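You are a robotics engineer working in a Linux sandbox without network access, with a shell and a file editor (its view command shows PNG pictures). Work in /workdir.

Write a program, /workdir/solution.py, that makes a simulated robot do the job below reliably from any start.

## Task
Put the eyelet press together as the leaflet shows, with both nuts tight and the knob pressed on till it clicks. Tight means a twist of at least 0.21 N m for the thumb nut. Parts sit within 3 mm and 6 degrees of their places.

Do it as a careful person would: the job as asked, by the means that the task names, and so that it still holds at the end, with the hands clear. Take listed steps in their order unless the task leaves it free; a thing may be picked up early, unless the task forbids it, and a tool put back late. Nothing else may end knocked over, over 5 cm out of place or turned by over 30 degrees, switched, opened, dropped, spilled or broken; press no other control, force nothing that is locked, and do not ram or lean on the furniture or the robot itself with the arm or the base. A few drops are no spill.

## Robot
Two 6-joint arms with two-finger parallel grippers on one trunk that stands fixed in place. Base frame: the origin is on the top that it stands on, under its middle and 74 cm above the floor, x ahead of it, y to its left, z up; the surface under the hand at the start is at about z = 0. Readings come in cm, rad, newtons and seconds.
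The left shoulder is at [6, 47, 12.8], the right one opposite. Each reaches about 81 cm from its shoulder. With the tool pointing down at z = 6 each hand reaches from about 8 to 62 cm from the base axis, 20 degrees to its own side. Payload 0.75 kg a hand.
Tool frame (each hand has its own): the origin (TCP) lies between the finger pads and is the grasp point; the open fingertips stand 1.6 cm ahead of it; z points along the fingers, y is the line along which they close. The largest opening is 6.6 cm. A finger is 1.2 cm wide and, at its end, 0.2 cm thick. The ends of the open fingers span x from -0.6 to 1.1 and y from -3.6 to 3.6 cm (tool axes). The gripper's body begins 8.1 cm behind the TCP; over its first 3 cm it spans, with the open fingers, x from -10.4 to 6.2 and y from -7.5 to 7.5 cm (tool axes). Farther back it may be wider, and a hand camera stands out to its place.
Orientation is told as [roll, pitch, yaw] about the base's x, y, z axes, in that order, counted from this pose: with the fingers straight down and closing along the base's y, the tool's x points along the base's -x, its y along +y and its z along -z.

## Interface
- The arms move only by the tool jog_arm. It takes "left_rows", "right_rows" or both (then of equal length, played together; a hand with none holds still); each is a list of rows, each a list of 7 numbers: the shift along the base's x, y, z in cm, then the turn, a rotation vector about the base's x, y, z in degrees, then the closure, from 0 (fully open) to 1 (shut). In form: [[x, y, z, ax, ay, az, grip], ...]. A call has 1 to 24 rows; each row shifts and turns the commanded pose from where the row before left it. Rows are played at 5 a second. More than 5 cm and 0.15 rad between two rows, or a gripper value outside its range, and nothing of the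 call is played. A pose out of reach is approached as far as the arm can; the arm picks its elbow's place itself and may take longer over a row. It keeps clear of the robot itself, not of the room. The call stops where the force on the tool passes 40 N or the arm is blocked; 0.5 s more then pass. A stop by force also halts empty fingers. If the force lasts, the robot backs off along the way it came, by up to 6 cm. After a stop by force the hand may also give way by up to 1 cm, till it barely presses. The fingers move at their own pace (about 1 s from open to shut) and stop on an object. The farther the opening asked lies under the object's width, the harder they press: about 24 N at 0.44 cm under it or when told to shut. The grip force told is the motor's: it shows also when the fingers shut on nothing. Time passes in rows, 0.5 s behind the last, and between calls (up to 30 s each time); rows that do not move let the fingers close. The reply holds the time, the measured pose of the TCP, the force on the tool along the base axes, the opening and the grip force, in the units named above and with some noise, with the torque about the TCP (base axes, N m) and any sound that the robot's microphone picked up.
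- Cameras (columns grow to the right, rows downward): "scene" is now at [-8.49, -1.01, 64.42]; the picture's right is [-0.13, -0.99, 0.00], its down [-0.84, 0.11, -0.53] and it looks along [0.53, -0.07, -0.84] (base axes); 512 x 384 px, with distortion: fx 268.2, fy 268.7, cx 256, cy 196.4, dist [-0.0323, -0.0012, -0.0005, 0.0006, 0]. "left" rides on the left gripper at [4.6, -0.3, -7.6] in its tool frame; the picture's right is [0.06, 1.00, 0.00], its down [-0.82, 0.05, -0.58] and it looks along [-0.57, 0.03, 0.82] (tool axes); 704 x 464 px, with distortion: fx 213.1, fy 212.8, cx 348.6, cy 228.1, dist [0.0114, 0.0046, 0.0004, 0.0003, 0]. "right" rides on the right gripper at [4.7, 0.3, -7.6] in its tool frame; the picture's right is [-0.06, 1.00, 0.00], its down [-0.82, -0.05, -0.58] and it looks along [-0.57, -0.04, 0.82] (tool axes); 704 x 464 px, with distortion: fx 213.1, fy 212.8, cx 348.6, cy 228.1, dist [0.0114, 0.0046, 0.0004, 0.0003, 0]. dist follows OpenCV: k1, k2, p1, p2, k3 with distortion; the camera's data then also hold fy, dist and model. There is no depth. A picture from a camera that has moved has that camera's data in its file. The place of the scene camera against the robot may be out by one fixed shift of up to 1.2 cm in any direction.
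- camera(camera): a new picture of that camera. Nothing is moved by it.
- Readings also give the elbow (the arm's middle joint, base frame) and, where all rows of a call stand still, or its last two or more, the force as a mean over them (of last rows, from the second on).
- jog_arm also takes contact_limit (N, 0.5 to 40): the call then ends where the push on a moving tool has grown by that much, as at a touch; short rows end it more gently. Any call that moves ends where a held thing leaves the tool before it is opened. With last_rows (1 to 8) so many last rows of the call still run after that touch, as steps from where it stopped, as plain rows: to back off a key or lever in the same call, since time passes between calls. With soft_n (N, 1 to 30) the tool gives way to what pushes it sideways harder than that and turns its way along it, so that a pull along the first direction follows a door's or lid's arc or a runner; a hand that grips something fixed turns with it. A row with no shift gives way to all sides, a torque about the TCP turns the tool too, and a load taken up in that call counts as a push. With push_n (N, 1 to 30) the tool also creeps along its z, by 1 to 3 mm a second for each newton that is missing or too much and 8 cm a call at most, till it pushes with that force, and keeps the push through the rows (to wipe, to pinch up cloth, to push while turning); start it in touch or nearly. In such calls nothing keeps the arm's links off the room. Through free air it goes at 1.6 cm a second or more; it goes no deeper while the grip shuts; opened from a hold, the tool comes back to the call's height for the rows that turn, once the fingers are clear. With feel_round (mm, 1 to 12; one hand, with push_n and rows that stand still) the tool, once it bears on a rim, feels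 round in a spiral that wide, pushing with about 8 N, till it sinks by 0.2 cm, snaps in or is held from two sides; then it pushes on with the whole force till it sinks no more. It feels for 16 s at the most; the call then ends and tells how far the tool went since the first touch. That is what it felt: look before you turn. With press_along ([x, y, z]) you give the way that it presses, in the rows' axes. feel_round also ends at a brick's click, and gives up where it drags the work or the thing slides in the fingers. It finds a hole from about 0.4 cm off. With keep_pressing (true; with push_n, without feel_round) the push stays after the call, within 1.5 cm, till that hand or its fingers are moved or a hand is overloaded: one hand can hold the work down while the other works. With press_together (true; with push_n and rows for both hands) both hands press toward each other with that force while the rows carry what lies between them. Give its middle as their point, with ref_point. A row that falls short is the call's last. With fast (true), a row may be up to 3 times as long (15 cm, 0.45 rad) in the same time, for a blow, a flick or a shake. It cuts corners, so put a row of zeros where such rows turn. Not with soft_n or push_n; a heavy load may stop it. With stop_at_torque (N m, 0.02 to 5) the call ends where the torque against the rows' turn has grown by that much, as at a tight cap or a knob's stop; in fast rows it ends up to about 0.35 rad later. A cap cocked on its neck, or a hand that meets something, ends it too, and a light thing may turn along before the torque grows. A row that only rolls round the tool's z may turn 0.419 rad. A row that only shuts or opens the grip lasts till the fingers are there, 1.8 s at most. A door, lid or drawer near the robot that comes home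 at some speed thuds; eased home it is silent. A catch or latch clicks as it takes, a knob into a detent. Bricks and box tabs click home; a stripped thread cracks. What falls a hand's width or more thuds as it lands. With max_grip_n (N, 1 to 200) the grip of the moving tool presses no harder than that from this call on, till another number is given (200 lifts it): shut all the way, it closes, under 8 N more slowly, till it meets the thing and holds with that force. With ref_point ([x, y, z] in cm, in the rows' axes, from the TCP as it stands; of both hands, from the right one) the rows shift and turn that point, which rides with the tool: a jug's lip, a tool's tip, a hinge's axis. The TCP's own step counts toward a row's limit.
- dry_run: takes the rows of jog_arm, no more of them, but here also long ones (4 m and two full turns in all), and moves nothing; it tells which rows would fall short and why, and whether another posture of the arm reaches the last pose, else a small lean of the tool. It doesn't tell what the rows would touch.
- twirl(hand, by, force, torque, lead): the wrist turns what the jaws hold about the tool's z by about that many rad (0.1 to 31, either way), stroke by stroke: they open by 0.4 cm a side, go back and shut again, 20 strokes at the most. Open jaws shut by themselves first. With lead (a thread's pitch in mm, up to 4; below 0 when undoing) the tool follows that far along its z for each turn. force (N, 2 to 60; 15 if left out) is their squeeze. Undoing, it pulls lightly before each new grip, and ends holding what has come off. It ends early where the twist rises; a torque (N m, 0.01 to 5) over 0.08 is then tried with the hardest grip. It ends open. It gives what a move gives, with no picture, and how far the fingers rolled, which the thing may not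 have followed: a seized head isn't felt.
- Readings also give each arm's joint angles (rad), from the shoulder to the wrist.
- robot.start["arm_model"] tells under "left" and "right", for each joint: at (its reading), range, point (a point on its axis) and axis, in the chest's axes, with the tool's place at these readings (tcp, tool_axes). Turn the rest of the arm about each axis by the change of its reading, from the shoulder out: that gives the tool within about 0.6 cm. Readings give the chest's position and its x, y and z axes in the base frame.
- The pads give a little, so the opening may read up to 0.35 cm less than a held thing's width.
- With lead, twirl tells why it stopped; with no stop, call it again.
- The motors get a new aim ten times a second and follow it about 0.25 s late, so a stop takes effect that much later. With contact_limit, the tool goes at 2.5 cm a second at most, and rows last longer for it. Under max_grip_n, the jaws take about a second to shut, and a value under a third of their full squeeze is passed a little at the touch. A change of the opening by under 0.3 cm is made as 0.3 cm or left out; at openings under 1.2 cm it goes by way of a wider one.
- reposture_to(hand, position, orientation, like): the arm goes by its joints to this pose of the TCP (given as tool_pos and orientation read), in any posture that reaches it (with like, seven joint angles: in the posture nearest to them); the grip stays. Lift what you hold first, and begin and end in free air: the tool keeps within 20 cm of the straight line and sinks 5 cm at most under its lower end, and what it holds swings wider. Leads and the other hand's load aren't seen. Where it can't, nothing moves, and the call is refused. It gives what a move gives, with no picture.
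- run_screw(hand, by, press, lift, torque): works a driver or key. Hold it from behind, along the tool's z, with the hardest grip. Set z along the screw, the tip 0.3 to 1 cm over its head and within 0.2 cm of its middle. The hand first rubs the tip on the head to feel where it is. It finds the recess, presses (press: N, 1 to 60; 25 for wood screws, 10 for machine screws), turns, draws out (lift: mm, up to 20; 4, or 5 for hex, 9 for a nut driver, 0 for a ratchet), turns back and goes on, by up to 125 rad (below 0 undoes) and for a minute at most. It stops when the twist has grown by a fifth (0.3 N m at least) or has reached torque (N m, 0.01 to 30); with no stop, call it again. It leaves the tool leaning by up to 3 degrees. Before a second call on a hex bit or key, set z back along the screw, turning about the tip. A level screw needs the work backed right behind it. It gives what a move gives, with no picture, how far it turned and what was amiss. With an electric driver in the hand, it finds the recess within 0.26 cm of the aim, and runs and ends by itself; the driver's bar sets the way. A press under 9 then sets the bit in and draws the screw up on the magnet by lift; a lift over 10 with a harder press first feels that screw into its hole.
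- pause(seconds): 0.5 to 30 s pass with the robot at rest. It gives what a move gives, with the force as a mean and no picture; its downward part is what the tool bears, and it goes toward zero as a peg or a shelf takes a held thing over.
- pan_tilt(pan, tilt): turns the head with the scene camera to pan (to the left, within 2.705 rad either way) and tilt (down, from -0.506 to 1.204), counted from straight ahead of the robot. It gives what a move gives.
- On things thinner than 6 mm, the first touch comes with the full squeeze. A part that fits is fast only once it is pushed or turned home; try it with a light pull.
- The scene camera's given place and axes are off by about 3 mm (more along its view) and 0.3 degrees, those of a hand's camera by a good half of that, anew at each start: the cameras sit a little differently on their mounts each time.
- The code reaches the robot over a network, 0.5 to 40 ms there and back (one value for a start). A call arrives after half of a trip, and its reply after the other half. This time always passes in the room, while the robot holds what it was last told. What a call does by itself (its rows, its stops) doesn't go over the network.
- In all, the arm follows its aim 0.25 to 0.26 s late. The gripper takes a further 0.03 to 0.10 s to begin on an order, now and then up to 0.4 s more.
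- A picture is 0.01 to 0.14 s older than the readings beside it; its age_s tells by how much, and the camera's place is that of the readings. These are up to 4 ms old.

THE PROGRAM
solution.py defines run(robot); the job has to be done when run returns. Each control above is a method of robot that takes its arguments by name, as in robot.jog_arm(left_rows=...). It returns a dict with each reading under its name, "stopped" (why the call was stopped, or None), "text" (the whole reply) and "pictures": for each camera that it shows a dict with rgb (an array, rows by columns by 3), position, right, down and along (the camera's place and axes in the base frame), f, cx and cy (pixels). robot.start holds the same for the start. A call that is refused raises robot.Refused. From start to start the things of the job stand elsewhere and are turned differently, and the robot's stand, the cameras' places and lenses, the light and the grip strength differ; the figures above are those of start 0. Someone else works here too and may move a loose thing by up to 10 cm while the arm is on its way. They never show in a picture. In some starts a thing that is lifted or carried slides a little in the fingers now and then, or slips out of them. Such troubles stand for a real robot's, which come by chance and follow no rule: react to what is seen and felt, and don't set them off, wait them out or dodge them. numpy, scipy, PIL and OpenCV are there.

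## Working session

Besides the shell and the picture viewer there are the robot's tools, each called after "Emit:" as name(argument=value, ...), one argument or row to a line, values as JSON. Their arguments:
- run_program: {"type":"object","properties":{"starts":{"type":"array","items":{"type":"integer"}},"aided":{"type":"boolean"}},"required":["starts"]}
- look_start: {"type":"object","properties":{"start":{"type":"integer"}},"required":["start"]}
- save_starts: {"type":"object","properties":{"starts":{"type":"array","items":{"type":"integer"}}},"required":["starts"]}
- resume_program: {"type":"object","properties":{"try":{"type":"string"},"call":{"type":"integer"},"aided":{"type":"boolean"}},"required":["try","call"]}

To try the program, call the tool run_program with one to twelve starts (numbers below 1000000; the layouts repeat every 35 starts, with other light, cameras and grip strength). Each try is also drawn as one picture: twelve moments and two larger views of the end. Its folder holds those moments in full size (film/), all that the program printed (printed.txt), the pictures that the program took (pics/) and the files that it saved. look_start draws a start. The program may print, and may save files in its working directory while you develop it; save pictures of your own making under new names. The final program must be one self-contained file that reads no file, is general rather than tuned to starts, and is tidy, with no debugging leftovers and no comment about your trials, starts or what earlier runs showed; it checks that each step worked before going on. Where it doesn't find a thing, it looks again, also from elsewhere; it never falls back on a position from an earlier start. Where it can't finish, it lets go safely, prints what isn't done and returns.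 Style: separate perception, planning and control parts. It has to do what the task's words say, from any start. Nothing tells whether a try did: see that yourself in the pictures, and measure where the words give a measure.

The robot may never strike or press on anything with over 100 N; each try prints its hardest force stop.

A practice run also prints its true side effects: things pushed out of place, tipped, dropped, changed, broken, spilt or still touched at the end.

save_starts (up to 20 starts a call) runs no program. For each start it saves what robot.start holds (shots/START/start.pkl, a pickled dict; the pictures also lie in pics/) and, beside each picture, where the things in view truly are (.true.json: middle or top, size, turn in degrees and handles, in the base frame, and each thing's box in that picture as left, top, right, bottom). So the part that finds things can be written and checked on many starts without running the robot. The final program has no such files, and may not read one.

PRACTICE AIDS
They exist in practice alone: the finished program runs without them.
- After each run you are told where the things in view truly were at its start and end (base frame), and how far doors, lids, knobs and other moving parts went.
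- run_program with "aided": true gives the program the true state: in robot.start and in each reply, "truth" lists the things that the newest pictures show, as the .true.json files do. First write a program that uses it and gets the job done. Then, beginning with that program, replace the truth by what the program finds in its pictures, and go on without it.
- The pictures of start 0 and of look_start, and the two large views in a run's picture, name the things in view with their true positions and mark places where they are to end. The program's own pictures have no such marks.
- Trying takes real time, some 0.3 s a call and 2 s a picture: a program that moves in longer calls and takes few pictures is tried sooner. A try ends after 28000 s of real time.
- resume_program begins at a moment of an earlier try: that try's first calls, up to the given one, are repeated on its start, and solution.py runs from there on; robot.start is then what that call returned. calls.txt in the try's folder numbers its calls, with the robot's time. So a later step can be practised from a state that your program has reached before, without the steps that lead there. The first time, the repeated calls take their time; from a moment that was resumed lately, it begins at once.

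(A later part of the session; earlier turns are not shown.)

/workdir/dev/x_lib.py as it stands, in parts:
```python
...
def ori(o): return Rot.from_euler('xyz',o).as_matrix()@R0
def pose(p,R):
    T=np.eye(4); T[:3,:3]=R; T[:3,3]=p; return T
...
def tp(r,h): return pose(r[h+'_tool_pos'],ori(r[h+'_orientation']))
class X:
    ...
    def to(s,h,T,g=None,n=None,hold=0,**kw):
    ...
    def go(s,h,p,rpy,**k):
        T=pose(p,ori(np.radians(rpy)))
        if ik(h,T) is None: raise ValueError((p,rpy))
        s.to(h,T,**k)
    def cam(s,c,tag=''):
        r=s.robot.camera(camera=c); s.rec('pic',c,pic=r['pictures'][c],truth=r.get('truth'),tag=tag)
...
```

Emit:
run_program(
  starts=[4],
  aided=true,
)

```text
start 4: the program ran to its end; ended at 109 s after 126 calls; force stops 0; side effects: none; picture: runs/013_start4/film.png
truly, at the start (base frame, cm): bottom die middle [27.0, 13.0, 5.2], turned -90.0 degrees; edge guide middle [15.4, 31.0, 1.8], turned 61.0 degrees; return spring middle [22.0, 14.2, 3.2], turned -136.0 degrees; return spring middle [9.5, 14.3, 2.3], turned 109.0 degrees; ram bar middle [31.2, 31.6, 1.7], turned 176.0 degrees; top die middle [39.2, 25.2, 3.2], turned -109.0 degrees; press head middle [43.9, -33.0, 4.0], turned -41.0 degrees; plunger middle [48.3, 21.3, 0.9], turned -91.0 degrees; cam lever middle [44.4, -14.3, 5.5], turned -6.0 degrees; pivot pin middle [28.6, -29.0, 3.1], turned -92.0 degrees; thumb nut middle [2.1, -16.7, 0.8], turned 92.0 degrees; thumb nut middle [14.0, -9.4, 1.7], turned 30.0 degrees; lever knob middle [14.4, -31.8, 2.7], turned 47.0 degrees; packing card middle [52.5, 74.8, 6.4], turned 0.0 degrees; packing card middle [52.5, 78.4, 6.4], turned 0.0 degrees; packing card middle [52.5,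 82.0, 6.4], turned 0.0 degrees
truly, at the end (base frame, cm): bottom die middle [27.0, 13.0, 5.2], turned -90.0 degrees; edge guide middle [15.4, 31.0, 1.8], turned 61.0 degrees; return spring middle [22.0, 14.2, 3.2], turned -136.0 degrees; return spring middle [9.5, 14.3, 2.3], turned 109.0 degrees; ram bar middle [31.2, 31.6, 1.7], turned 176.0 degrees; top die middle [39.2, 25.2, 3.2], turned -109.0 degrees; press head middle [43.9, -33.0, 4.0], turned -41.0 degrees; plunger middle [48.3, 21.3, 0.9], turned -91.0 degrees; cam lever middle [44.4, -14.3, 5.5], turned -6.0 degrees; pivot pin middle [28.6, -29.0, 3.1], turned -92.0 degrees; thumb nut middle [2.1, -16.7, 0.8], turned 92.0 degrees; thumb nut middle [14.0, -9.4, 1.7], turned 30.0 degrees; lever knob middle [14.4, -31.8, 2.7], turned 47.0 degrees; press bed middle [24.0, -3.0, 8.3], turned -90.0 degrees; press kit board middle [29.0, -3.0, 2.5], turned -90.0 degrees; press leaflet middle [57.9, -2.9, 13.3], turned -91.0 degrees
  0.3  0.4 -0.8 -0.4  0.1  0.7 -0.2 -0.2  0.8  0.3  0.  -0.2 -0.4 -0.5 -0.5  0.1  0.2]
 [-0.4 -0.3 -0.2 -0.4 -0.3 -0.4 -0.2 -0.2 -0.2 -0.  -0.  -0.2 -0.1 -0.1 -0.6 -0.5  0.3 -0.3 -0.3  0. ]
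 [ 0.   0.  -0.2  0.1  0.  -2.4 -2.3 -2.4 -2.4 -4.5 -4.6 -4.3 -4.4 -4.4 -4.4 -4.4 -4.4 -4.3 -4.  -3.9]]
[[ 0  0 -2  0  0 -2 -2 -2 -2 -2 -2 -2 -2  0  0  0  0  0  0  0]
 [ 7  7  7  7  7 10 10 10 12 14 16 16 16 16 16 16 16 16 16 14]
 [ 7  7  7  7  7  7  7  7  7  9  9  9  9  9  9  7  7  7  7  7]
 [-1  1  1  1  1  1  1  3  3  3  3  1  1  1 -1 -1  3  1  1  3]
 [-5 -7  0 -7 -8  0 -1 -3 -7 -1 -1 -8 -5 -3 -3 -1  0  0 -3 -3]]
1 3
[[ 0.4 -0.  -0.4  0.7  0.3  0.3  0.  -0.1 -0.2 -0.5  0.2 -0.3 -0.5  0.4 -0.2 -0.9 -0.5 -0.1  0.3  0.5]
 [-0.3  0.2  0.3  0.5  0.6  1.4  1.4  2.1  1.9  2.7  2.6  2.4  1.7  1.5  1.3  0.9  0.7  0.4  0.1 -0.4]
 [ 0.1  0.   0.1  0.2  0.2  0.5  0.6  0.7  0.8  0.8  1.2  1.2  1.5  1.6  1.7  1.6  1.7  1.9  2.   2.3]]
[[ 0  0  0  0  0  0  0  0  0  0  0  0  0  0  0  0  0  0  0  0]
 [14 14 14 14 14 12 12 12 12 12 12 12 12 12 10 10 10 10 10 10]
 [ 7  7  7  9  9  9  9  9  9  7  7  7  7  7  7  7  7  7  7  7]
 [-1  4  4  4  6 10 10 13 11 17 15 13 11 10 10  6  6  4  3  1]
 [-5 -3 -1 -8 -5 -7 -5 -3 -3 -1 -5 -3 -1 -5 -3  0 -1 -3 -5 -7]]
1 4
[[-1.1 -0.8 -2.  -1.8 -2.7 -2.1 -2.2 -2.5 -2.9 -3.4 -4.2 -3.6 -3.  -2.1 -2.2 -3.  -1.8 -1.  -0.8 -0.5]
 [ 0.1  0.3  0.1  0.1  0.1  0.   0.1  0.  -0.   0.2  0.1  0.2  0.1  0.2  0.1  0.2  0.2 -0.1 -0.1  0. ]
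 [-0.1  0.  -0.2 -0.1 -0.1 -0.1  0.  -0.2 -0.2 -0.2 -0.1  0.1  0.2  0.4  0.5  0.3  0.6  0.6  0.7  0.9]]
[[ 0  0  0 -2 -2 -2  0  0  0  0  0  0  0  0  0  0  0  0  0  0]
 [10 10 10  9  9  9  9  9  9  9  9  9  9  9  9  9  9  7  7  7]
 [ 7  7  7  7  7  7  7  9  9  9  9  9  9  9  9  9  7  9  7  7]
 [ 1  3  1  1  1  1  1  1 -1  1  1  1  1  1 -1  1  1  1  1  1]
 [-1 -3  2  2  7  4  4  6  7  9 13  9  7  2  2  6  0 -3 -3 -5]]
1 1
[[ 0.  -1.2  0.4 -0.2 -0.2 -0.5 -0.6 -0.1 -0.1 -0.3 -0.2  0.  -0.7 -0.5  0.6  0.   0.3 -0.   0.2 -0.4]
 [-0.1  0.1  0.2  0.1  0.2  0.   0.4 -0.2 -0.3  0.1  0.1  0.  -0.   0.1 -0.2 -0.1 -0.4 -0.1 -0.3 -0.1]
 [ 0.2  0.1  0.  -0.2 -0.1 -0.9 -1.  -1.2 -2.7 -4.8 -4.8 -4.8 -4.9 -4.8 -4.5 -4.6 -4.5 -4.4 -4.2 -4.2]]
[[ 0  0  0  0  0  0  0  0  0  0  0  0  0  0  0  0  0  0  0  0]
 [ 7  7  7  7  7  9  9 10 12 17 17 17 17 17 17 17 17 16 16 16]
 [ 7  7  9  9  9  9  9  9  9  9  9  9  9  9  9  9  9  7  7  7]
 [-1  1  1  1  3  1  3 -1 -1  1  1  1  1  1 -1 -1 -1  1 -1 -1]
 [-7  0 -8 -7 -5 -3 -3 -7 -5 -3 -3 -5 -1 -1 -8 -3 -5 -3 -3 -1]]
```

```bash
cd /workdir && head -38 runs/013_start4/printed.txt
```

```text
0 3
[[-0.  -0.1 -0.3 -0.6  0.2 -0.9  0.2 -0.2 -0.1  0.  -0.7  0.1 -0.4  0.1  0.2 -0.3  0.6  0.  -0.9 -0.2]
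 [ 0.4 -0.2  0.3  1.2  1.1  1.3  1.3  2.2  2.5  3.3  2.9  2.3  2.   1.5  2.   1.9  0.8  0.8  0.5  0.1]
 [ 0.4  0.4  0.5  0.6  0.8  0.5  1.   1.1  1.1  1.3  1.   1.3  1.3  1.5  1.5  1.5  1.5  1.4  1.7  1.7]]
[[-2 -2 -2 -2 -2 -2 -2 -2 -2 -2 -2 -2 -2 -2 -2 -2 -2 -2 -2 -2]
 [10 10 10 10  9  9  9  9  9  9  9  9  9  9  9  9  9  9  9  9]
 [ 9  9  9  9  9  7  7  7  7  7  7  7  7  7  7  7  7  7  7  7]
 [ 3  1  3  8  8  8  8 13 13 18 17 13 11 10 11 11  4  4  4  1]
 [-3 -3 -1  0 -5  0 -5 -3 -3 -3  0 -3 -1 -3 -3 -1 -5 -1  2 -1]]
0 4
[[ 0.   0.  -0.  -0.  -1.6 -1.9 -2.3 -2.9 -2.9 -3.5 -2.2 -2.2 -3.  -1.4 -1.2 -1.2 -1.1  0.1  0.3  0.4]
 [-0.4 -0.4 -0.5 -0.5 -0.7  0.4  0.   0.3  0.7  0.5  0.3  0.3  0.1  0.2 -0.2 -0.2  0.4  0.2  0.4  0.5]
 [ 0.   0.   0.   0.  -0.2  0.  -0.1 -0.2 -0.1  0.   0.2  0.2  0.1  0.2  0.2  0.2  0.3  0.7  0.8  0.8]]
[[-2 -2 -2 -2 -2 -2 -2 -2 -2 -2 -2 -2 -2  0  0  0  0  0  0  0]
 [ 9  9  9  9  9  7  7  7  7  7  7  7  7  7  7  7  7  7  7  7]
 [ 7  7  7  7  7  7  7  7  7  7  7  7  7  7  7  7  7  7  7  7]
 [-1 -1 -3 -3 -3  3  1  1  3  3  1  1  1  1 -1 -1  3  1  1  3]
 [-3 -3 -3 -3  6  6  9 13 13 16  9  9 13  6  4  4  4 -3 -5 -5]]
0 1
[[ 0.   0.2 -0.9  0.3  0.4 -0.8 -0.4  0.1  0.7 -0.2 -0.2  0.8  0.3  0.  -0.2 -0.4 -0.5 -0.5  0.1  0.2]
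 [-0.4 -0.3 -0.2 -0.4 -0.3 -0.4 -0.2 -0.2 -0.2 -0.  -0.  -0.2 -0.1 -0.1 -0.6 -0.5  0.3 -0.3 -0.3  0. ]
 [ 0.   0.  -0.2  0.1  0.  -2.4 -2.3 -2.4 -2.4 -4.5 -4.6 -4.3 -4.4 -4.4 -4.4 -4.4 -4.4 -4.3 -4.  -3.9]]
[[ 0  0 -2  0  0 -2 -2 -2 -2 -2 -2 -2 -2  0  0  0  0  0  0  0]
 [ 7  7  7  7  7 10 10 10 12 14 16 16 16 16 16 16 16 16 16 14]
 [ 7  7  7  7  7  7  7  7  7  9  9  9  9  9  9  7  7  7  7  7]
 [-1  1  1  1  1  1  1  3  3  3  3  1  1  1 -1 -1  3  1  1  3]
 [-5 -7  0 -7 -8  0 -1 -3 -7 -1 -1 -8 -5 -3 -3 -1  0  0 -3 -3]]
1 3
[[ 0.4 -0.  -0.4  0.7  0.3  0.3  0.  -0.1 -0.2 -0.5  0.2 -0.3 -0.5  0.4 -0.2 -0.9 -0.5 -0.1  0.3  0.5]
 [-0.3  0.2  0.3  0.5  0.6  1.4  1.4  2.1  1.9  2.7  2.6  2.4  1.7  1.5  1.3  0.9  0.7  0.4  0.1 -0.4]
 [ 0.1  0.   0.1  0.2  0.2  0.5  0.6  0.7  0.8  0.8  1.2  1.2  1.5  1.6  1.7  1.6  1.7  1.9  2.   2.3]]
[[ 0  0  0  0  0  0  0  0  0  0  0  0  0  0  0  0  0  0  0  0]
 [14 14 14 14 14 12 12 12 12 12 12 12 12 12 10 10 10 10 10 10]
 [ 7  7  7  9  9  9  9  9  9  7  7  7  7  7  7  7  7  7  7  7]
 [-1  4  4  4  6 10 10 13 11 17 15 13 11 10 10  6  6  4  3  1]
 [-5 -3 -1 -8 -5 -7 -5 -3 -3 -1 -5 -3 -1 -5 -3  0 -1 -3 -5 -7]]
1 4
[[-1.1 -0.8 -2.  -1.8 -2.7 -2.1 -2.2 -2.5 -2.9 -3.4 -4.2 -3.6 -3.  -2.1 -2.2 -3.  -1.8 -1.  -0.8 -0.5]
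```

```bash
cd /workdir && cat > dev/x6.py <<'E'
def main(x):
    L,R='left','right'
    def fine(h,p,rpy,g=None):
        G=pose(p,ori(np.radians(rpy))); x.to(h,G,g=g,hold=1)
        for i in range(2):
            T=x.cmd[h].copy(); T[:3,3]+=(G-tp(x.r,h))[:3,3]; x.to(h,T,n=1)
    def grab(h,p,yaw,name):
        x.go(h,[p[0],p[1],16],[0,0,yaw],g=0.1); fine(h,[p[0],p[1],p[2]+2.5],[0,0,yaw]); 
        T=x.cmd[h].copy(); T[2,3]-=2.5; x.to(h,T,n=3); x.to(h,T,g=1,n=1,hold=3); print(name,x.r[h+'_opening'],x.r[h+'_grip_force'],x.r[h+'_tool_pos']); x.cam(h,'grab_'+name)
        x.go(h,[p[0],p[1],16],[0,0,yaw]); return T
    def back(h,T):
        U=T.copy(); U[2,3]=16; x.to(h,U); U[2,3]=T[2,3]+0.1; x.to(h,U,n=8); x.to(h,U,g=0.1,n=1); U[2,3]=16; x.to(h,U)
    x.go(L,[24,20,28],[0,0,-45]); x.go(L,[24,6,24],[0,0,-90],g=0.7); x.go(R,[24,-20,30],[0,-55,90]); x.go(R,[24,-9,30],[0,-55,90]); x.cam(R,'grip'); x.cam(L,'own')
    x.go(L,[24,6,24],[0,0,0]); x.cam(R,'grip'); x.go(R,[24,-3,22],[0,-55,90]); x.cam(R,'grip'); x.cam(L,'own')
    x.go(R,[24,-9,22],[0,-55,90]); x.go(L,[24,6,24],[0,0,80]); x.go(R,[24,-1,26],[0,-55,90]); x.cam(R,'grip'); x.cam(L,'own')
    x.go(R,[24,-20,30],[0,-55,90]); x.go(L,[27,15,24],[0,0,-90])
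    T=grab(L,[27,13,7.2],-90,'bd'); x.go(L,[24,10,22],[0,0,-90]); x.go(R,[24,1,20],[0,-55,90]); x.cam(R,'bd'); x.cam(L,'bd'); x.go(R,[24,-20,26],[0,0,60]); back(L,T)
    x.go(L,[20,15,26],[0,-55,-90]); x.go(L,[20,-5,21],[0,-55,-90])
    for name,p,yaw in (('nut',[15.4,-26.5,2.9],60),('kn',[7.1,-31.8,3.2],60),('pin',[28.6,-29,3.3],0),('cam',[36.1,-3.3,8.2],72)):
        if name=='pin': p=[26.6,-28.95,3.0]
        if name=='cam': x.go(L,[20,15,26],[0,-55,-90]); x.go(R,[36,-14,24],[0,-15,70])
        T=grab(R,p,yaw,name)
        if name=='cam': x.go(R,[36,-18,24],[0,0,70]); x.go(L,[20,-5,21],[0,-55,-90])
        x.go(R,[20,-20,24],[0,0,90]); x.go(R,[20,-14,25 if name=='cam' else 23],[0,0,90]); x.cam(L,name); x.cam(R,name); x.go(R,[20,-14,25 if name=='cam' else 22],[0,0,0]); x.cam(L,name); x.cam(R,name); x.go(R,[20,-20,24],[0,0,30])
        if name!='cam': back(R,T)
E
cat dev/x_lib.py dev/x6.py > solution.py
```

```text
(no output)
```

Emit:
run_program(
  starts=[0],
  aided=true,
)

```text
start 0: the program ran to its end; ended at 141 s after 117 calls; force stops 0; side effects: none; picture: runs/014_start0/film.png
truly, at the start (base frame, cm): bottom die middle [27.0, 13.0, 5.2], turned -90.0 degrees; edge guide middle [15.3, 32.3, 1.8], turned -54.0 degrees; return spring middle [21.7, 14.9, 3.2], turned 108.0 degrees; return spring middle [8.5, 18.6, 2.3], turned 45.0 degrees; ram bar middle [41.3, 28.5, 1.7], turned -64.0 degrees; top die middle [30.9, 33.9, 3.2], turned 144.0 degrees; press head middle [27.9, -40.6, 4.0], turned 79.0 degrees; plunger middle [29.8, 28.9, 3.4], turned 144.0 degrees; cam lever middle [36.1, -3.3, 5.5], turned 162.0 degrees; pivot pin middle [28.6, -29.0, 3.1], turned -92.0 degrees; thumb nut middle [15.4, -26.5, 1.7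], turned 1.0 degrees; thumb nut middle [7.7, -24.0, 0.8], turned -30.0 degrees; lever knob middle [7.1, -31.8, 1.8], turned 28.0 degrees; packing card middle [52.5, 74.8, 6.4], turned 0.0 degrees; roll of pouch cloth middle [50.4, -75.0, 4.2], turned -180.0 degrees; packing card middle [52.5, 78.4, 6.4], turned 0.0 degrees
truly, at the end (base frame, cm): bottom die middle [26.9, 12.9, 5.2], turned -94.0 degrees; edge guide middle [15.3, 32.3, 1.8], turned -54.0 degrees; return spring middle [21.7, 14.9, 3.2], turned 108.0 degrees; return spring middle [8.5, 18.6, 2.3], turned 45.0 degrees; ram bar middle [41.3, 28.5, 1.7], turned -64.0 degrees; top die middle [30.9, 33.9, 3.2], turned 144.0 degrees; press head middle [27.9, -40.6, 4.0], turned 79.0 degrees; plunger middle [29.8, 28.9, 3.4], turned 144.0 degrees; cam lever middle [19.0, -17.1, 5.5], turned 110.0 degrees; pivot pin middle [28.4, -29.0, 2.9], turned -96.0 degrees; thumb nut middle [15.1, -26.3, 1.7], turned -3.0 degrees; thumb nut middle [7.7, -24.0, 0.8], turned -30.0 degrees; lever knob middle [6.4, -31.6, 1.8], turned 28.0 degrees; press bed middle [24.0, -3.0, 8.3], turned -90.0 degrees; press kit board middle [29.0, -3.0, 2.5], turned -90.0 degrees; press leaflet middle [57.7, -7.1, 13.3], turned -92.0 degrees
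bd 2.7 23.5 [27.04, 12.77, 7.23]
nut 2.54 24.0 [15.37, -26.54, 2.68]
kn 2.86 23.6 [7.0, -31.75, 3.17]
pin 1.48 24.0 [26.85, -29.07, 2.92]
cam 1.24 24.3 [36.32, -3.23, 8.6]
STOP stopped in row 5 (right hand): the held thing left the tool; the commanded pose is now the measured one
```

```bash
cd /workdir && ls && ls dev src runs view | head -120 && cat src/a_geom.py
```

```text
dev
pics
runs
shots
solution.py
src
start0
view
dev:
calib.py
fit0.py
mont.py
shapes0.py
survey.py
survey2.py
t1.py
t2.py
t3.py
t4.py
t5.py
t6.py
t7.py
t8.py
x1.py
x2.py
x3.py
x4.py
x5.py
x6.py
x_lib.py

runs:
002_start1
004_start0
005_start0
006_start0
007_start0
008_start0
009_start0
010_start0
010_start1
010_start4
011_start4
012_start4
013_start4
014_start0

src:
a_geom.py

view:
a.png
b.png
sheet0.png
sheet1.png
sheet2.png
sheet3.png
sheet4.png
sheet5.png
import itertools

import cv2
import numpy as np
from scipy import ndimage

# ======================================================================================
# Geometry. Lengths are in cm, angles in rad, poses are 4 x 4 matrices.
# ======================================================================================

EX, EY, EZ = np.eye(3)
DEG = np.pi / 180
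norm = np.linalg.norm


def unit(v):
    v = np.asarray(v, float)
    return v / np.maximum(norm(v, axis=-1, keepdims=True), 1e-12)


def rot(vector):
    return cv2.Rodrigues(np.asarray(vector, float))[0]


def rotvec(matrix):
    return cv2.Rodrigues(np.ascontiguousarray(matrix[:3, :3]))[0].ravel()


def pose(position=(0, 0, 0), rotation=None):
    T = np.eye(4)
    T[:3, 3] = position
    if rotation is not None:
        T[:3, :3] = rotation
    return T


def inv(T):
    return pose(-T[:3, :3].T @ T[:3, 3], T[:3, :3].T)


def apply(T, points):
    return np.asarray(points) @ T[:3, :3].T + T[:3, 3]


def shifted(T, shift):
    return pose(T[:3, 3] + shift, T[:3, :3])


def nudged(T, step):
    """T shifted by step[:3] and turned about its own origin by step[3:], in world axes."""
    return pose(T[:3, 3] + step[:3], rot(step[3:]) @ T[:3, :3])


def gap(A, B):
    """The step that nudges pose A to pose B."""
    return np.r_[B[:3, 3] - A[:3, 3], rotvec(B[:3, :3] @ A[:3, :3].T)]


def swing(a, b):
    """The shortest rotation that takes direction a to direction b."""
    a, b = unit(a), unit(b)
    axis = np.cross(a, b)
    if norm(axis) < 1e-9:
        axis = np.cross(a, EX if abs(a[0]) < 0.9 else EY)
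    return rot(unit(axis) * angle_between(a, b))


def angle_between(a, b):
    return float(np.arccos(np.clip(unit(a) @ unit(b), -1, 1)))


def yaw_of(T):
    return float(np.arctan2(T[1, 0], T[0, 0]))


class Shape:
    """A rigid thing made of convex blocks and cylinders, with the edges that a camera sees."""

    FACES = 10

    def __init__(self, spacing=0.08):
        self.spacing = spacing
        self.blocks = np.zeros((0, self.FACES, 4))   # face normals and offsets
        self.cylinders = np.zeros((0, 8))            # middle, axis, half length, radius
        self.edges = np.zeros((0, 14))               # point, tangent, two normals, two weights
        self.flanks = np.zeros((0, 7))               # x, y, z, radius, normal (out, up), weight
        self.corners = np.zeros((0, 3))

    def _edge(self, points, tangent, normal_a, normal_b, outline, crease):
        n = len(points)
        columns = [np.broadcast_to(c, (n, 3)) for c in (points, tangent, normal_a, normal_b)]
        rows = np.hstack(columns + [np.broadcast_to([outline, crease], (n, 2))])
        self.edges = np.vstack([self.edges, rows])

    def _steps(self, length):
        n = max(1, int(round(length / self.spacing)))
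        return (np.arange(n)[:, None] + 0.5) / n

    def line(self, a, b, normal_a, normal_b, outline=1.0, crease=1.0):
        a, b = np.asarray(a, float), np.asarray(b, float)
        self._edge(a + self._steps(norm(b - a)) * (b - a), unit(b - a), normal_a, normal_b,
                   outline, crease)
        return self

    def ring(self, centre, normal, radius, weight=1.0):
        """The rim of a hole in a flat face."""
        phi = 2 * np.pi * self._steps(2 * np.pi * radius)
        u, v, _ = swing(EZ, normal).T
        out = np.cos(phi) * u + np.sin(phi) * v
        self._edge(centre + radius * out, np.cross(normal, out), normal, normal, weight, weight)
        return self

    def loft(self, bottom, top, weight=1.0, crease=0.5):
        """A convex block between two polygons that have equally many corners."""
        bottom, top = np.asarray(bottom, float), np.asarray(top, float)
        n, middle = len(bottom), (bottom + top).mean(0) / 2
        faces = [np.array([bottom[i - 1], bottom[i], top[i], top[i - 1]]) for i in range(n)]
        planes = []
        for face in faces + [bottom, top]:
            normal = unit(np.cross(face, np.roll(face, -1, 0)).sum(0))
            normal *= np.sign(normal @ (face.mean(0) - middle))
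            planes.append(np.r_[normal, (face @ normal).max()])
        planes = np.array(planes)
        self.blocks = np.vstack([self.blocks, planes[None, np.arange(self.FACES) % (n + 2)]])
        self.corners = np.vstack([self.corners, bottom, top])
        for i in range(n):
            for a, b, other in ((bottom[i - 1], bottom[i], n), (top[i - 1], top[i], n + 1),
                                (bottom[i], top[i], (i + 1) % n)):
                self.line(a, b, planes[i, :3], planes[other, :3], weight, weight * crease)
        return self

    def box(self, x, y, z, **weights):
        plan = [(x[0], y[0]), (x[1], y[0]), (x[1], y[1]), (x[0], y[1])]
        return self.loft([(*p, z[0]) for p in plan], [(*p, z[1]) for p in plan], **weights)

    def lathe(self, profile, at=(0, 0), weight=1.0, crease=0.5):
        """A turned solid about an upright axis; profile lists (radius, z) from the bottom up."""
        profile = np.array([(0, profile[0][1]), *profile, (0, profile[-1][1])], float)
        runs = np.diff(profile, axis=0)
        normals = unit(runs[:, ::-1] * [1, -1])
        for start, run, normal in zip(profile, runs, normals):
            if run[1] > 0:
                radius, z = start + run / 2
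                row = [*at, z, 0, 0, 1, run[1] / 2, radius - abs(run[0]) / 2]
                self.cylinders = np.vstack([self.cylinders, row])
                rows = [[*at, z, r, *normal, weight] for r, z in start + self._steps(norm(run)) * run]
                self.flanks = np.vstack([self.flanks, rows])
        for (radius, z), below, above in zip(profile[1:], normals, normals[1:]):
            phi = 2 * np.pi * self._steps(2 * np.pi * radius)
            out = np.cos(phi) * EX + np.sin(phi) * EY
            circle = np.r_[at, z] + radius * out
            sharp = below @ above < 0.3
            self._edge(circle, np.cross(EZ, out), below[0] * out + below[1] * EZ,
                       above[0] * out + above[1] * EZ, weight, weight * crease * sharp)
            self.corners = np.vstack([self.corners, circle[::max(1, len(circle) // 16)]])
        return self

    def contour(self, eye):
        """Points, tangents, outward normals and weights of the edges that face the eye."""
        e = self.edges
        sight = unit(eye - e[:, :3])
        a, b = (sight * e[:, 6:9]).sum(1), (sight * e[:, 9:12]).sum(1)
        outline = (a > 0) != (b > 0)
        weight = np.where(outline, e[:, 12], e[:, 13] * (np.minimum(a, b) > 0.12))
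        outward = (e[:, 6:9] + e[:, 9:12]) * outline[:, None]
        found = [np.c_[e[:, :6], outward, weight][weight > 0]]
        f = self.flanks
        to_eye = eye - f[:, :3]
        cosine = (f[:, 3] - f[:, 5] / f[:, 4] * to_eye[:, 2]) / (norm(to_eye[:, :2], axis=1) + 1e-9)
        f, to_eye, cosine = (v[np.abs(cosine) < 1] for v in (f, to_eye, cosine))
        for side in (-1, 1):
            phi = (np.arctan2(to_eye[:, 1], to_eye[:, 0]) + side * np.arccos(cosine))[:, None]
            out = np.cos(phi) * EX + np.sin(phi) * EY
            found.append(np.c_[f[:, :3] + f[:, 3:4] * out, f[:, 4:5] * EZ - f[:, 5:6] * out,
                               f[:, 4:5] * out + f[:, 5:6] * EZ, f[:, 6]])
        found = np.vstack(found)
        return found[:, :3], found[:, 3:6], found[:, 6:9], found[:, 9]

    def entry(self, eye, points, grow=-0.02):
        """How far along each sight line from eye to a point (1 at the point) the shape begins."""
        ray = points - eye
        first = np.full(len(ray), np.inf)
        with np.errstate(divide="ignore", invalid="ignore"):
            for planes in self.blocks:
                speed = ray @ planes[:, :3].T + 1e-12
                t = (planes[:, 3] + grow - planes[:, :3] @ eye) / speed
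                near = np.where(speed < 0, t, 0).max(1)
                far = np.where(speed > 0, t, np.inf).min(1)
                first = np.where(near < far, np.minimum(first, near), first)
            for c in self.cylinders:
                start, axis = eye - c[:3], c[3:6]
                height, climb = start @ axis, ray @ axis + 1e-12
                t0, t1 = (-c[6] - grow - height) / climb, (c[6] + grow - height) / climb
                qa = (ray * ray).sum(1) - climb ** 2
                qb = ray @ start - climb * height
                root = np.sqrt(qb ** 2 - qa * (start @ start - height ** 2 - (c[7] + grow) ** 2))
                near = np.maximum(np.maximum(np.minimum(t0, t1), (-qb - root) / qa), 0)
                far = np.minimum(np.maximum(t0, t1), (-qb + root) / qa)
                first = np.where(near < far, np.minimum(first, near), first)
        return first

    def distance(self, points):
        """A lower bound of each point's distance from the shape; below zero inside it."""
        d = np.full(len(points), np.inf)
        for planes in self.blocks:
            d = np.minimum(d, (points @ planes[:, :3].T - planes[:, 3]).max(1))
        for c in self.cylinders:
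            offset = points - c[:3]
            height = offset @ c[3:6]
            across = np.sqrt(np.maximum((offset * offset).sum(1) - height ** 2, 0)) - c[7]
            along = np.abs(height) - c[6]
            d = np.minimum(d, np.where((across > 0) & (along > 0), np.hypot(across, along),
                                       np.maximum(across, along)))
        return d
```

```bash
cd /workdir && cat dev/x_lib.py dev/x6.py dev/fit0.py
```

```text
import numpy as np, pickle, time, cv2
from scipy.spatial.transform import Rotation as Rot
R0=np.diag([-1.,1,-1])
def ori(o): return Rot.from_euler('xyz',o).as_matrix()@R0
def pose(p,R):
    T=np.eye(4); T[:3,:3]=R; T[:3,3]=p; return T
def rx(a): return Rot.from_rotvec([a,0,0]).as_matrix()
def ry(a): return Rot.from_rotvec([0,a,0]).as_matrix()
def rz(a): return Rot.from_rotvec([0,0,a]).as_matrix()
SG={'left':np.array([-1,1,1,-1,1,-1.]),'right':np.ones(6)}
SH={'left':np.array([6,47,12.79]),'right':np.array([6,-47,12.79])}
L1=30.585; A1=0.1960; L2=30.; L3=20.0
TW=np.array([[0,0,1.],[0,1,0],[-1,0,0]])
def jq(r,h): return np.array(r[h+'_joint angles'])[[0,1,3,4,5,6]]*SG[h]
def fk(h,q):
    R=rz(q[0]); p=SH[h]+R@ry(q[1]+A1)@[0,0,L1]
    R=R@ry(q[1]+q[2]-np.pi/2); p=p+R@[L2,0,0]
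    R=R@rx(q[3])@ry(q[4])@rx(q[5]); p=p+R@[L3,0,0]
    return pose(p,R@TW)
def ik(h,T):
    w=T[:3,3]-L3*T[:3,2]-SH[h]; q0=np.arctan2(w[1],w[0]); r=np.hypot(w[0],w[1]); d=np.hypot(r,w[2])
    if d>L1+L2: return None
    a=np.arctan2(r,w[2])-np.arccos((L1**2+d*d-L2**2)/(2*L1*d)); e=np.pi-np.arccos((L1**2+L2**2-d*d)/(2*L1*L2))
    q1=a-A1; q2=e+A1
    M=(rz(q0)@ry(q1+q2-np.pi/2)).T@T[:3,:3]@TW.T
    return np.array([q0,q1,q2,np.arctan2(M[1,0],-M[2,0]),np.arccos(np.clip(M[0,0],-1,1)),np.arctan2(M[0,1],M[0,2])])
def tp(r,h): return pose(r[h+'_tool_pos'],ori(r[h+'_orientation']))
class X:
    def __init__(s,robot):
        s.robot=robot; s.r=robot.start; s.log=[]; s.cmd={h:tp(s.r,h) for h in SG}; s.g={h:0 for h in SG}
        s.rec('start',None)
    def rec(s,kind,h,**k):
        s.log.append(dict(kind=kind,h=h,r={a:b for a,b in s.r.items() if a!='pictures'},cmd={a:b.copy() for a,b in s.cmd.items()},**k))
    def to(s,h,T,g=None,n=None,hold=0,**kw):
        if g is not None: s.g[h]=g
        A=s.cmd[h]; d=T[:3,3]-A[:3,3]; w=Rot.from_matrix(T[:3,:3]@A[:3,:3].T).as_rotvec()
        n=n or int(max(np.linalg.norm(d)/3.5,np.linalg.norm(w)/0.13))+1
        rows=[[float(x) for x in [*(d/n),*np.degrees(w/n),s.g[h]]]]*n+[[0,0,0,0,0,0,s.g[h]]]*hold
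        for i in range(0,len(rows),24):
            s.r=s.robot.jog_arm(**{h+'_rows':rows[i:i+24]},**kw)
            if s.r['stopped']: print('STOP',s.r['stopped'])
        s.cmd[h]=T.copy(); s.rec('move',h)
    def go(s,h,p,rpy,**k):
        T=pose(p,ori(np.radians(rpy)))
        if ik(h,T) is None: raise ValueError((p,rpy))
        s.to(h,T,**k)
    def cam(s,c,tag=''):
        r=s.robot.camera(camera=c); s.rec('pic',c,pic=r['pictures'][c],truth=r.get('truth'),tag=tag)
    def save(s): pickle.dump(s.log,open('log.pkl','wb'))
def run(robot):
    x=X(robot)
    try: main(x)
    finally: x.save()
def main(x):
    L,R='left','right'
    def fine(h,p,rpy,g=None):
        G=pose(p,ori(np.radians(rpy))); x.to(h,G,g=g,hold=1)
        for i in range(2):
            T=x.cmd[h].copy(); T[:3,3]+=(G-tp(x.r,h))[:3,3]; x.to(h,T,n=1)
    def grab(h,p,yaw,name):
        x.go(h,[p[0],p[1],16],[0,0,yaw],g=0.1); fine(h,[p[0],p[1],p[2]+2.5],[0,0,yaw]); 
        T=x.cmd[h].copy(); T[2,3]-=2.5; x.to(h,T,n=3); x.to(h,T,g=1,n=1,hold=3); print(name,x.r[h+'_opening'],x.r[h+'_grip_force'],x.r[h+'_tool_pos']); x.cam(h,'grab_'+name)
        x.go(h,[p[0],p[1],16],[0,0,yaw]); return T
    def back(h,T):
        U=T.copy(); U[2,3]=16; x.to(h,U); U[2,3]=T[2,3]+0.1; x.to(h,U,n=8); x.to(h,U,g=0.1,n=1); U[2,3]=16; x.to(h,U)
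    x.go(L,[24,20,28],[0,0,-45]); x.go(L,[24,6,24],[0,0,-90],g=0.7); x.go(R,[24,-20,30],[0,-55,90]); x.go(R,[24,-9,30],[0,-55,90]); x.cam(R,'grip'); x.cam(L,'own')
    x.go(L,[24,6,24],[0,0,0]); x.cam(R,'grip'); x.go(R,[24,-3,22],[0,-55,90]); x.cam(R,'grip'); x.cam(L,'own')
    x.go(R,[24,-9,22],[0,-55,90]); x.go(L,[24,6,24],[0,0,80]); x.go(R,[24,-1,26],[0,-55,90]); x.cam(R,'grip'); x.cam(L,'own')
    x.go(R,[24,-20,30],[0,-55,90]); x.go(L,[27,15,24],[0,0,-90])
    T=grab(L,[27,13,7.2],-90,'bd'); x.go(L,[24,10,22],[0,0,-90]); x.go(R,[24,1,20],[0,-55,90]); x.cam(R,'bd'); x.cam(L,'bd'); x.go(R,[24,-20,26],[0,0,60]); back(L,T)
    x.go(L,[20,15,26],[0,-55,-90]); x.go(L,[20,-5,21],[0,-55,-90])
    for name,p,yaw in (('nut',[15.4,-26.5,2.9],60),('kn',[7.1,-31.8,3.2],60),('pin',[28.6,-29,3.3],0),('cam',[36.1,-3.3,8.2],72)):
        if name=='pin': p=[26.6,-28.95,3.0]
        if name=='cam': x.go(L,[20,15,26],[0,-55,-90]); x.go(R,[36,-14,24],[0,-15,70])
        T=grab(R,p,yaw,name)
        if name=='cam': x.go(R,[36,-18,24],[0,0,70]); x.go(L,[20,-5,21],[0,-55,-90])
        x.go(R,[20,-20,24],[0,0,90]); x.go(R,[20,-14,25 if name=='cam' else 23],[0,0,90]); x.cam(L,name); x.cam(R,name); x.go(R,[20,-14,25 if name=='cam' else 22],[0,0,0]); x.cam(L,name); x.cam(R,name); x.go(R,[20,-20,24],[0,0,30])
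        if name!='cam': back(R,T)
exec(open('/workdir/src/a_geom.py').read())
import pickle
from PIL import Image
class Cam:
    def __init__(s,p):
        s.rgb=p['rgb']; R=np.c_[p['right'],p['down'],p['along']]; u,_,v=np.linalg.svd(R)
        s.read=pose(p['position'],u@v); s.T=s.read.copy(); s.f=np.array([p['f'],p['fy']]); s.c=np.array([p['cx'],p['cy']])+C0; s.k=p['dist']
        s.im=cv2.GaussianBlur(s.rgb.astype(np.float32),(0,0),0.6)
    def proj(s,P,T=None):
        X=apply(inv(s.T if T is None else T),P); z=np.maximum(X[...,2],0.5); x=X[...,0]/z; y=X[...,1]/z; r=np.minimum(x*x+y*y,6); k=s.k
        g=1+k[0]*r+k[1]*r*r
        return np.stack([x*g+2*k[2]*x*y+k[3]*(r+2*x*x),y*g+k[2]*(r+2*y*y)+2*k[3]*x*y],-1)*s.f+s.c
C0=np.array([-.5,-.5])
def fmask(cam):
    m=np.zeros(cam.rgb.shape[:2],np.uint8)
    if m.shape[1]==704:
        cv2.fillPoly(m,[np.array([[0,225],[130,210],[284,172],[286,210],[200,464],[0,464]]),np.array([[704,225],[570,210],[412,172],[410,210],[500,464],[704,464]])],1)
    return m
def samples(cam,sh,T,others=(),step=3):
    eye=apply(inv(T),cam.T[:3,3]); P,t,o,w=sh.contour(eye); Pw=apply(T,P)
    uv=cam.proj(Pw); d=cam.proj(apply(T,P+0.01*t))-uv; L=norm(d,axis=1)*100*sh.spacing
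    H,W=cam.rgb.shape[:2]; ok=(uv[:,0]>3)&(uv[:,0]<W-4)&(uv[:,1]>3)&(uv[:,1]<H-4)&(apply(inv(cam.T),Pw)[:,2]>1)
    c=np.floor(np.cumsum(np.minimum(L/step,1)*ok)); ok&=np.diff(c,prepend=0)>0
    i=np.where(ok)[0]; i=i[fmask(cam)[uv[i,1].astype(int),uv[i,0].astype(int)]==0]
    for s2,T2 in [(sh,T)]+list(others):
        Ti=inv(T2); i=i[s2.entry(apply(Ti,cam.T[:3,3]),apply(Ti,Pw[i]))>1]
    n=unit(d[i][:,::-1]*[1,-1])
    return P[i],uv[i],n,w[i],t[i]
def match(cam,uv,n,rng):
    s=np.arange(-rng-1,rng+1.01,0.5); q=(uv[:,None]+n[:,None]*s[:,None]).astype(np.float32)
    pr=cv2.remap(cam.im,q[...,0],q[...,1],cv2.INTER_CUBIC,borderMode=cv2.BORDER_REPLICATE)
    g=norm(pr[:,2:]-pr[:,:-2],axis=2); s=s[1:-1]
    pk=(g[:,1:-1]>=g[:,2:])&(g[:,1:-1]>g[:,:-2]); sc=np.where(pk,np.sqrt(g[:,1:-1])*np.exp(-0.5*(s[1:-1]/(0.7*rng))**2),0)
    j=sc.argmax(1)+1; r=np.arange(len(g)); a,b,c=g[r,j-1],g[r,j],g[r,j+1]
    off=s[j]+0.5*0.5*(a-c)/np.minimum(a-2*b+c,-1e-6)
    return np.where(sc.max(1)>0,off,0),np.where(sc.max(1)>0,np.clip((b-3)/15,0,1),0)
def fitcam(cam,items,rngs=(25,18,12,8,5,3,2,2),):
    for rng in rngs:
        A=[]
        for k,(sh,T) in enumerate(items):
            P,uv,n,w,_=samples(cam,sh,T,items[:k]+items[k+1:])
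            if len(P)==0: continue
            off,c=match(cam,uv,n,rng); A.append((apply(T,P),uv+n*off[:,None],n,w*c))
        P,m,n,w=[np.concatenate(a) for a in zip(*A)]
        for it in range(5):
            r=((m-cam.proj(P))*n).sum(1)
            J=np.stack([((cam.proj(P,nudged(cam.T,1e-4*e))-cam.proj(P))*n).sum(1)/1e-4 for e in np.eye(6)],1)
            ww=w/(1+(r/max(0.5,rng/4))**2)**2/max(1,rng/2)**2
            Pi=np.diag([1,1,1,100,100,100.])
            cam.T=nudged(cam.T,np.linalg.solve(J.T@(J*ww[:,None])+Pi,J.T@(ww*r)+Pi@gap(cam.T,cam.read)))
    return np.sqrt((ww*r*r).sum()/ww.sum()),(w*(abs(r)<1)).sum()/len(w)
def draw(cam,items,sc=2,crop=None):
    im=cv2.resize(cam.rgb,None,fx=sc,fy=sc,interpolation=cv2.INTER_CUBIC); U=[]
    for k,(sh,T) in enumerate(items):
        P,uv,n,w,_=samples(cam,sh,T,items[:k]+items[k+1:]); U.append(uv)
        for p in (uv+0.5)*sc-0.5: cv2.circle(im,(int(round(p[0])),int(round(p[1]))),1,(255,0,255),-1)
    if crop:
        c=(U[0].min(0)+U[0].max(0))/2*sc; im=cv2.getRectSubPix(im,crop,(float(c[0]),float(c[1])))
    return im[::-1,::-1]
def sheet(ims,cols,name='a'):
    h=max(i.shape[0] for i in ims); w=max(i.shape[1] for i in ims); M=np.zeros((h*((len(ims)+cols-1)//cols),w*min(cols,len(ims)),3),np.uint8)
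    for k,i in enumerate(ims): M[h*(k//cols):h*(k//cols)+i.shape[0],w*(k%cols):w*(k%cols)+i.shape[1]]=i
    Image.fromarray(M).save(f'/workdir/view/{name}.png')
def load(run):
    import glob
    return pickle.load(open(glob.glob(f'/workdir/runs/{run}*/log.pkl')[0],'rb'))
```

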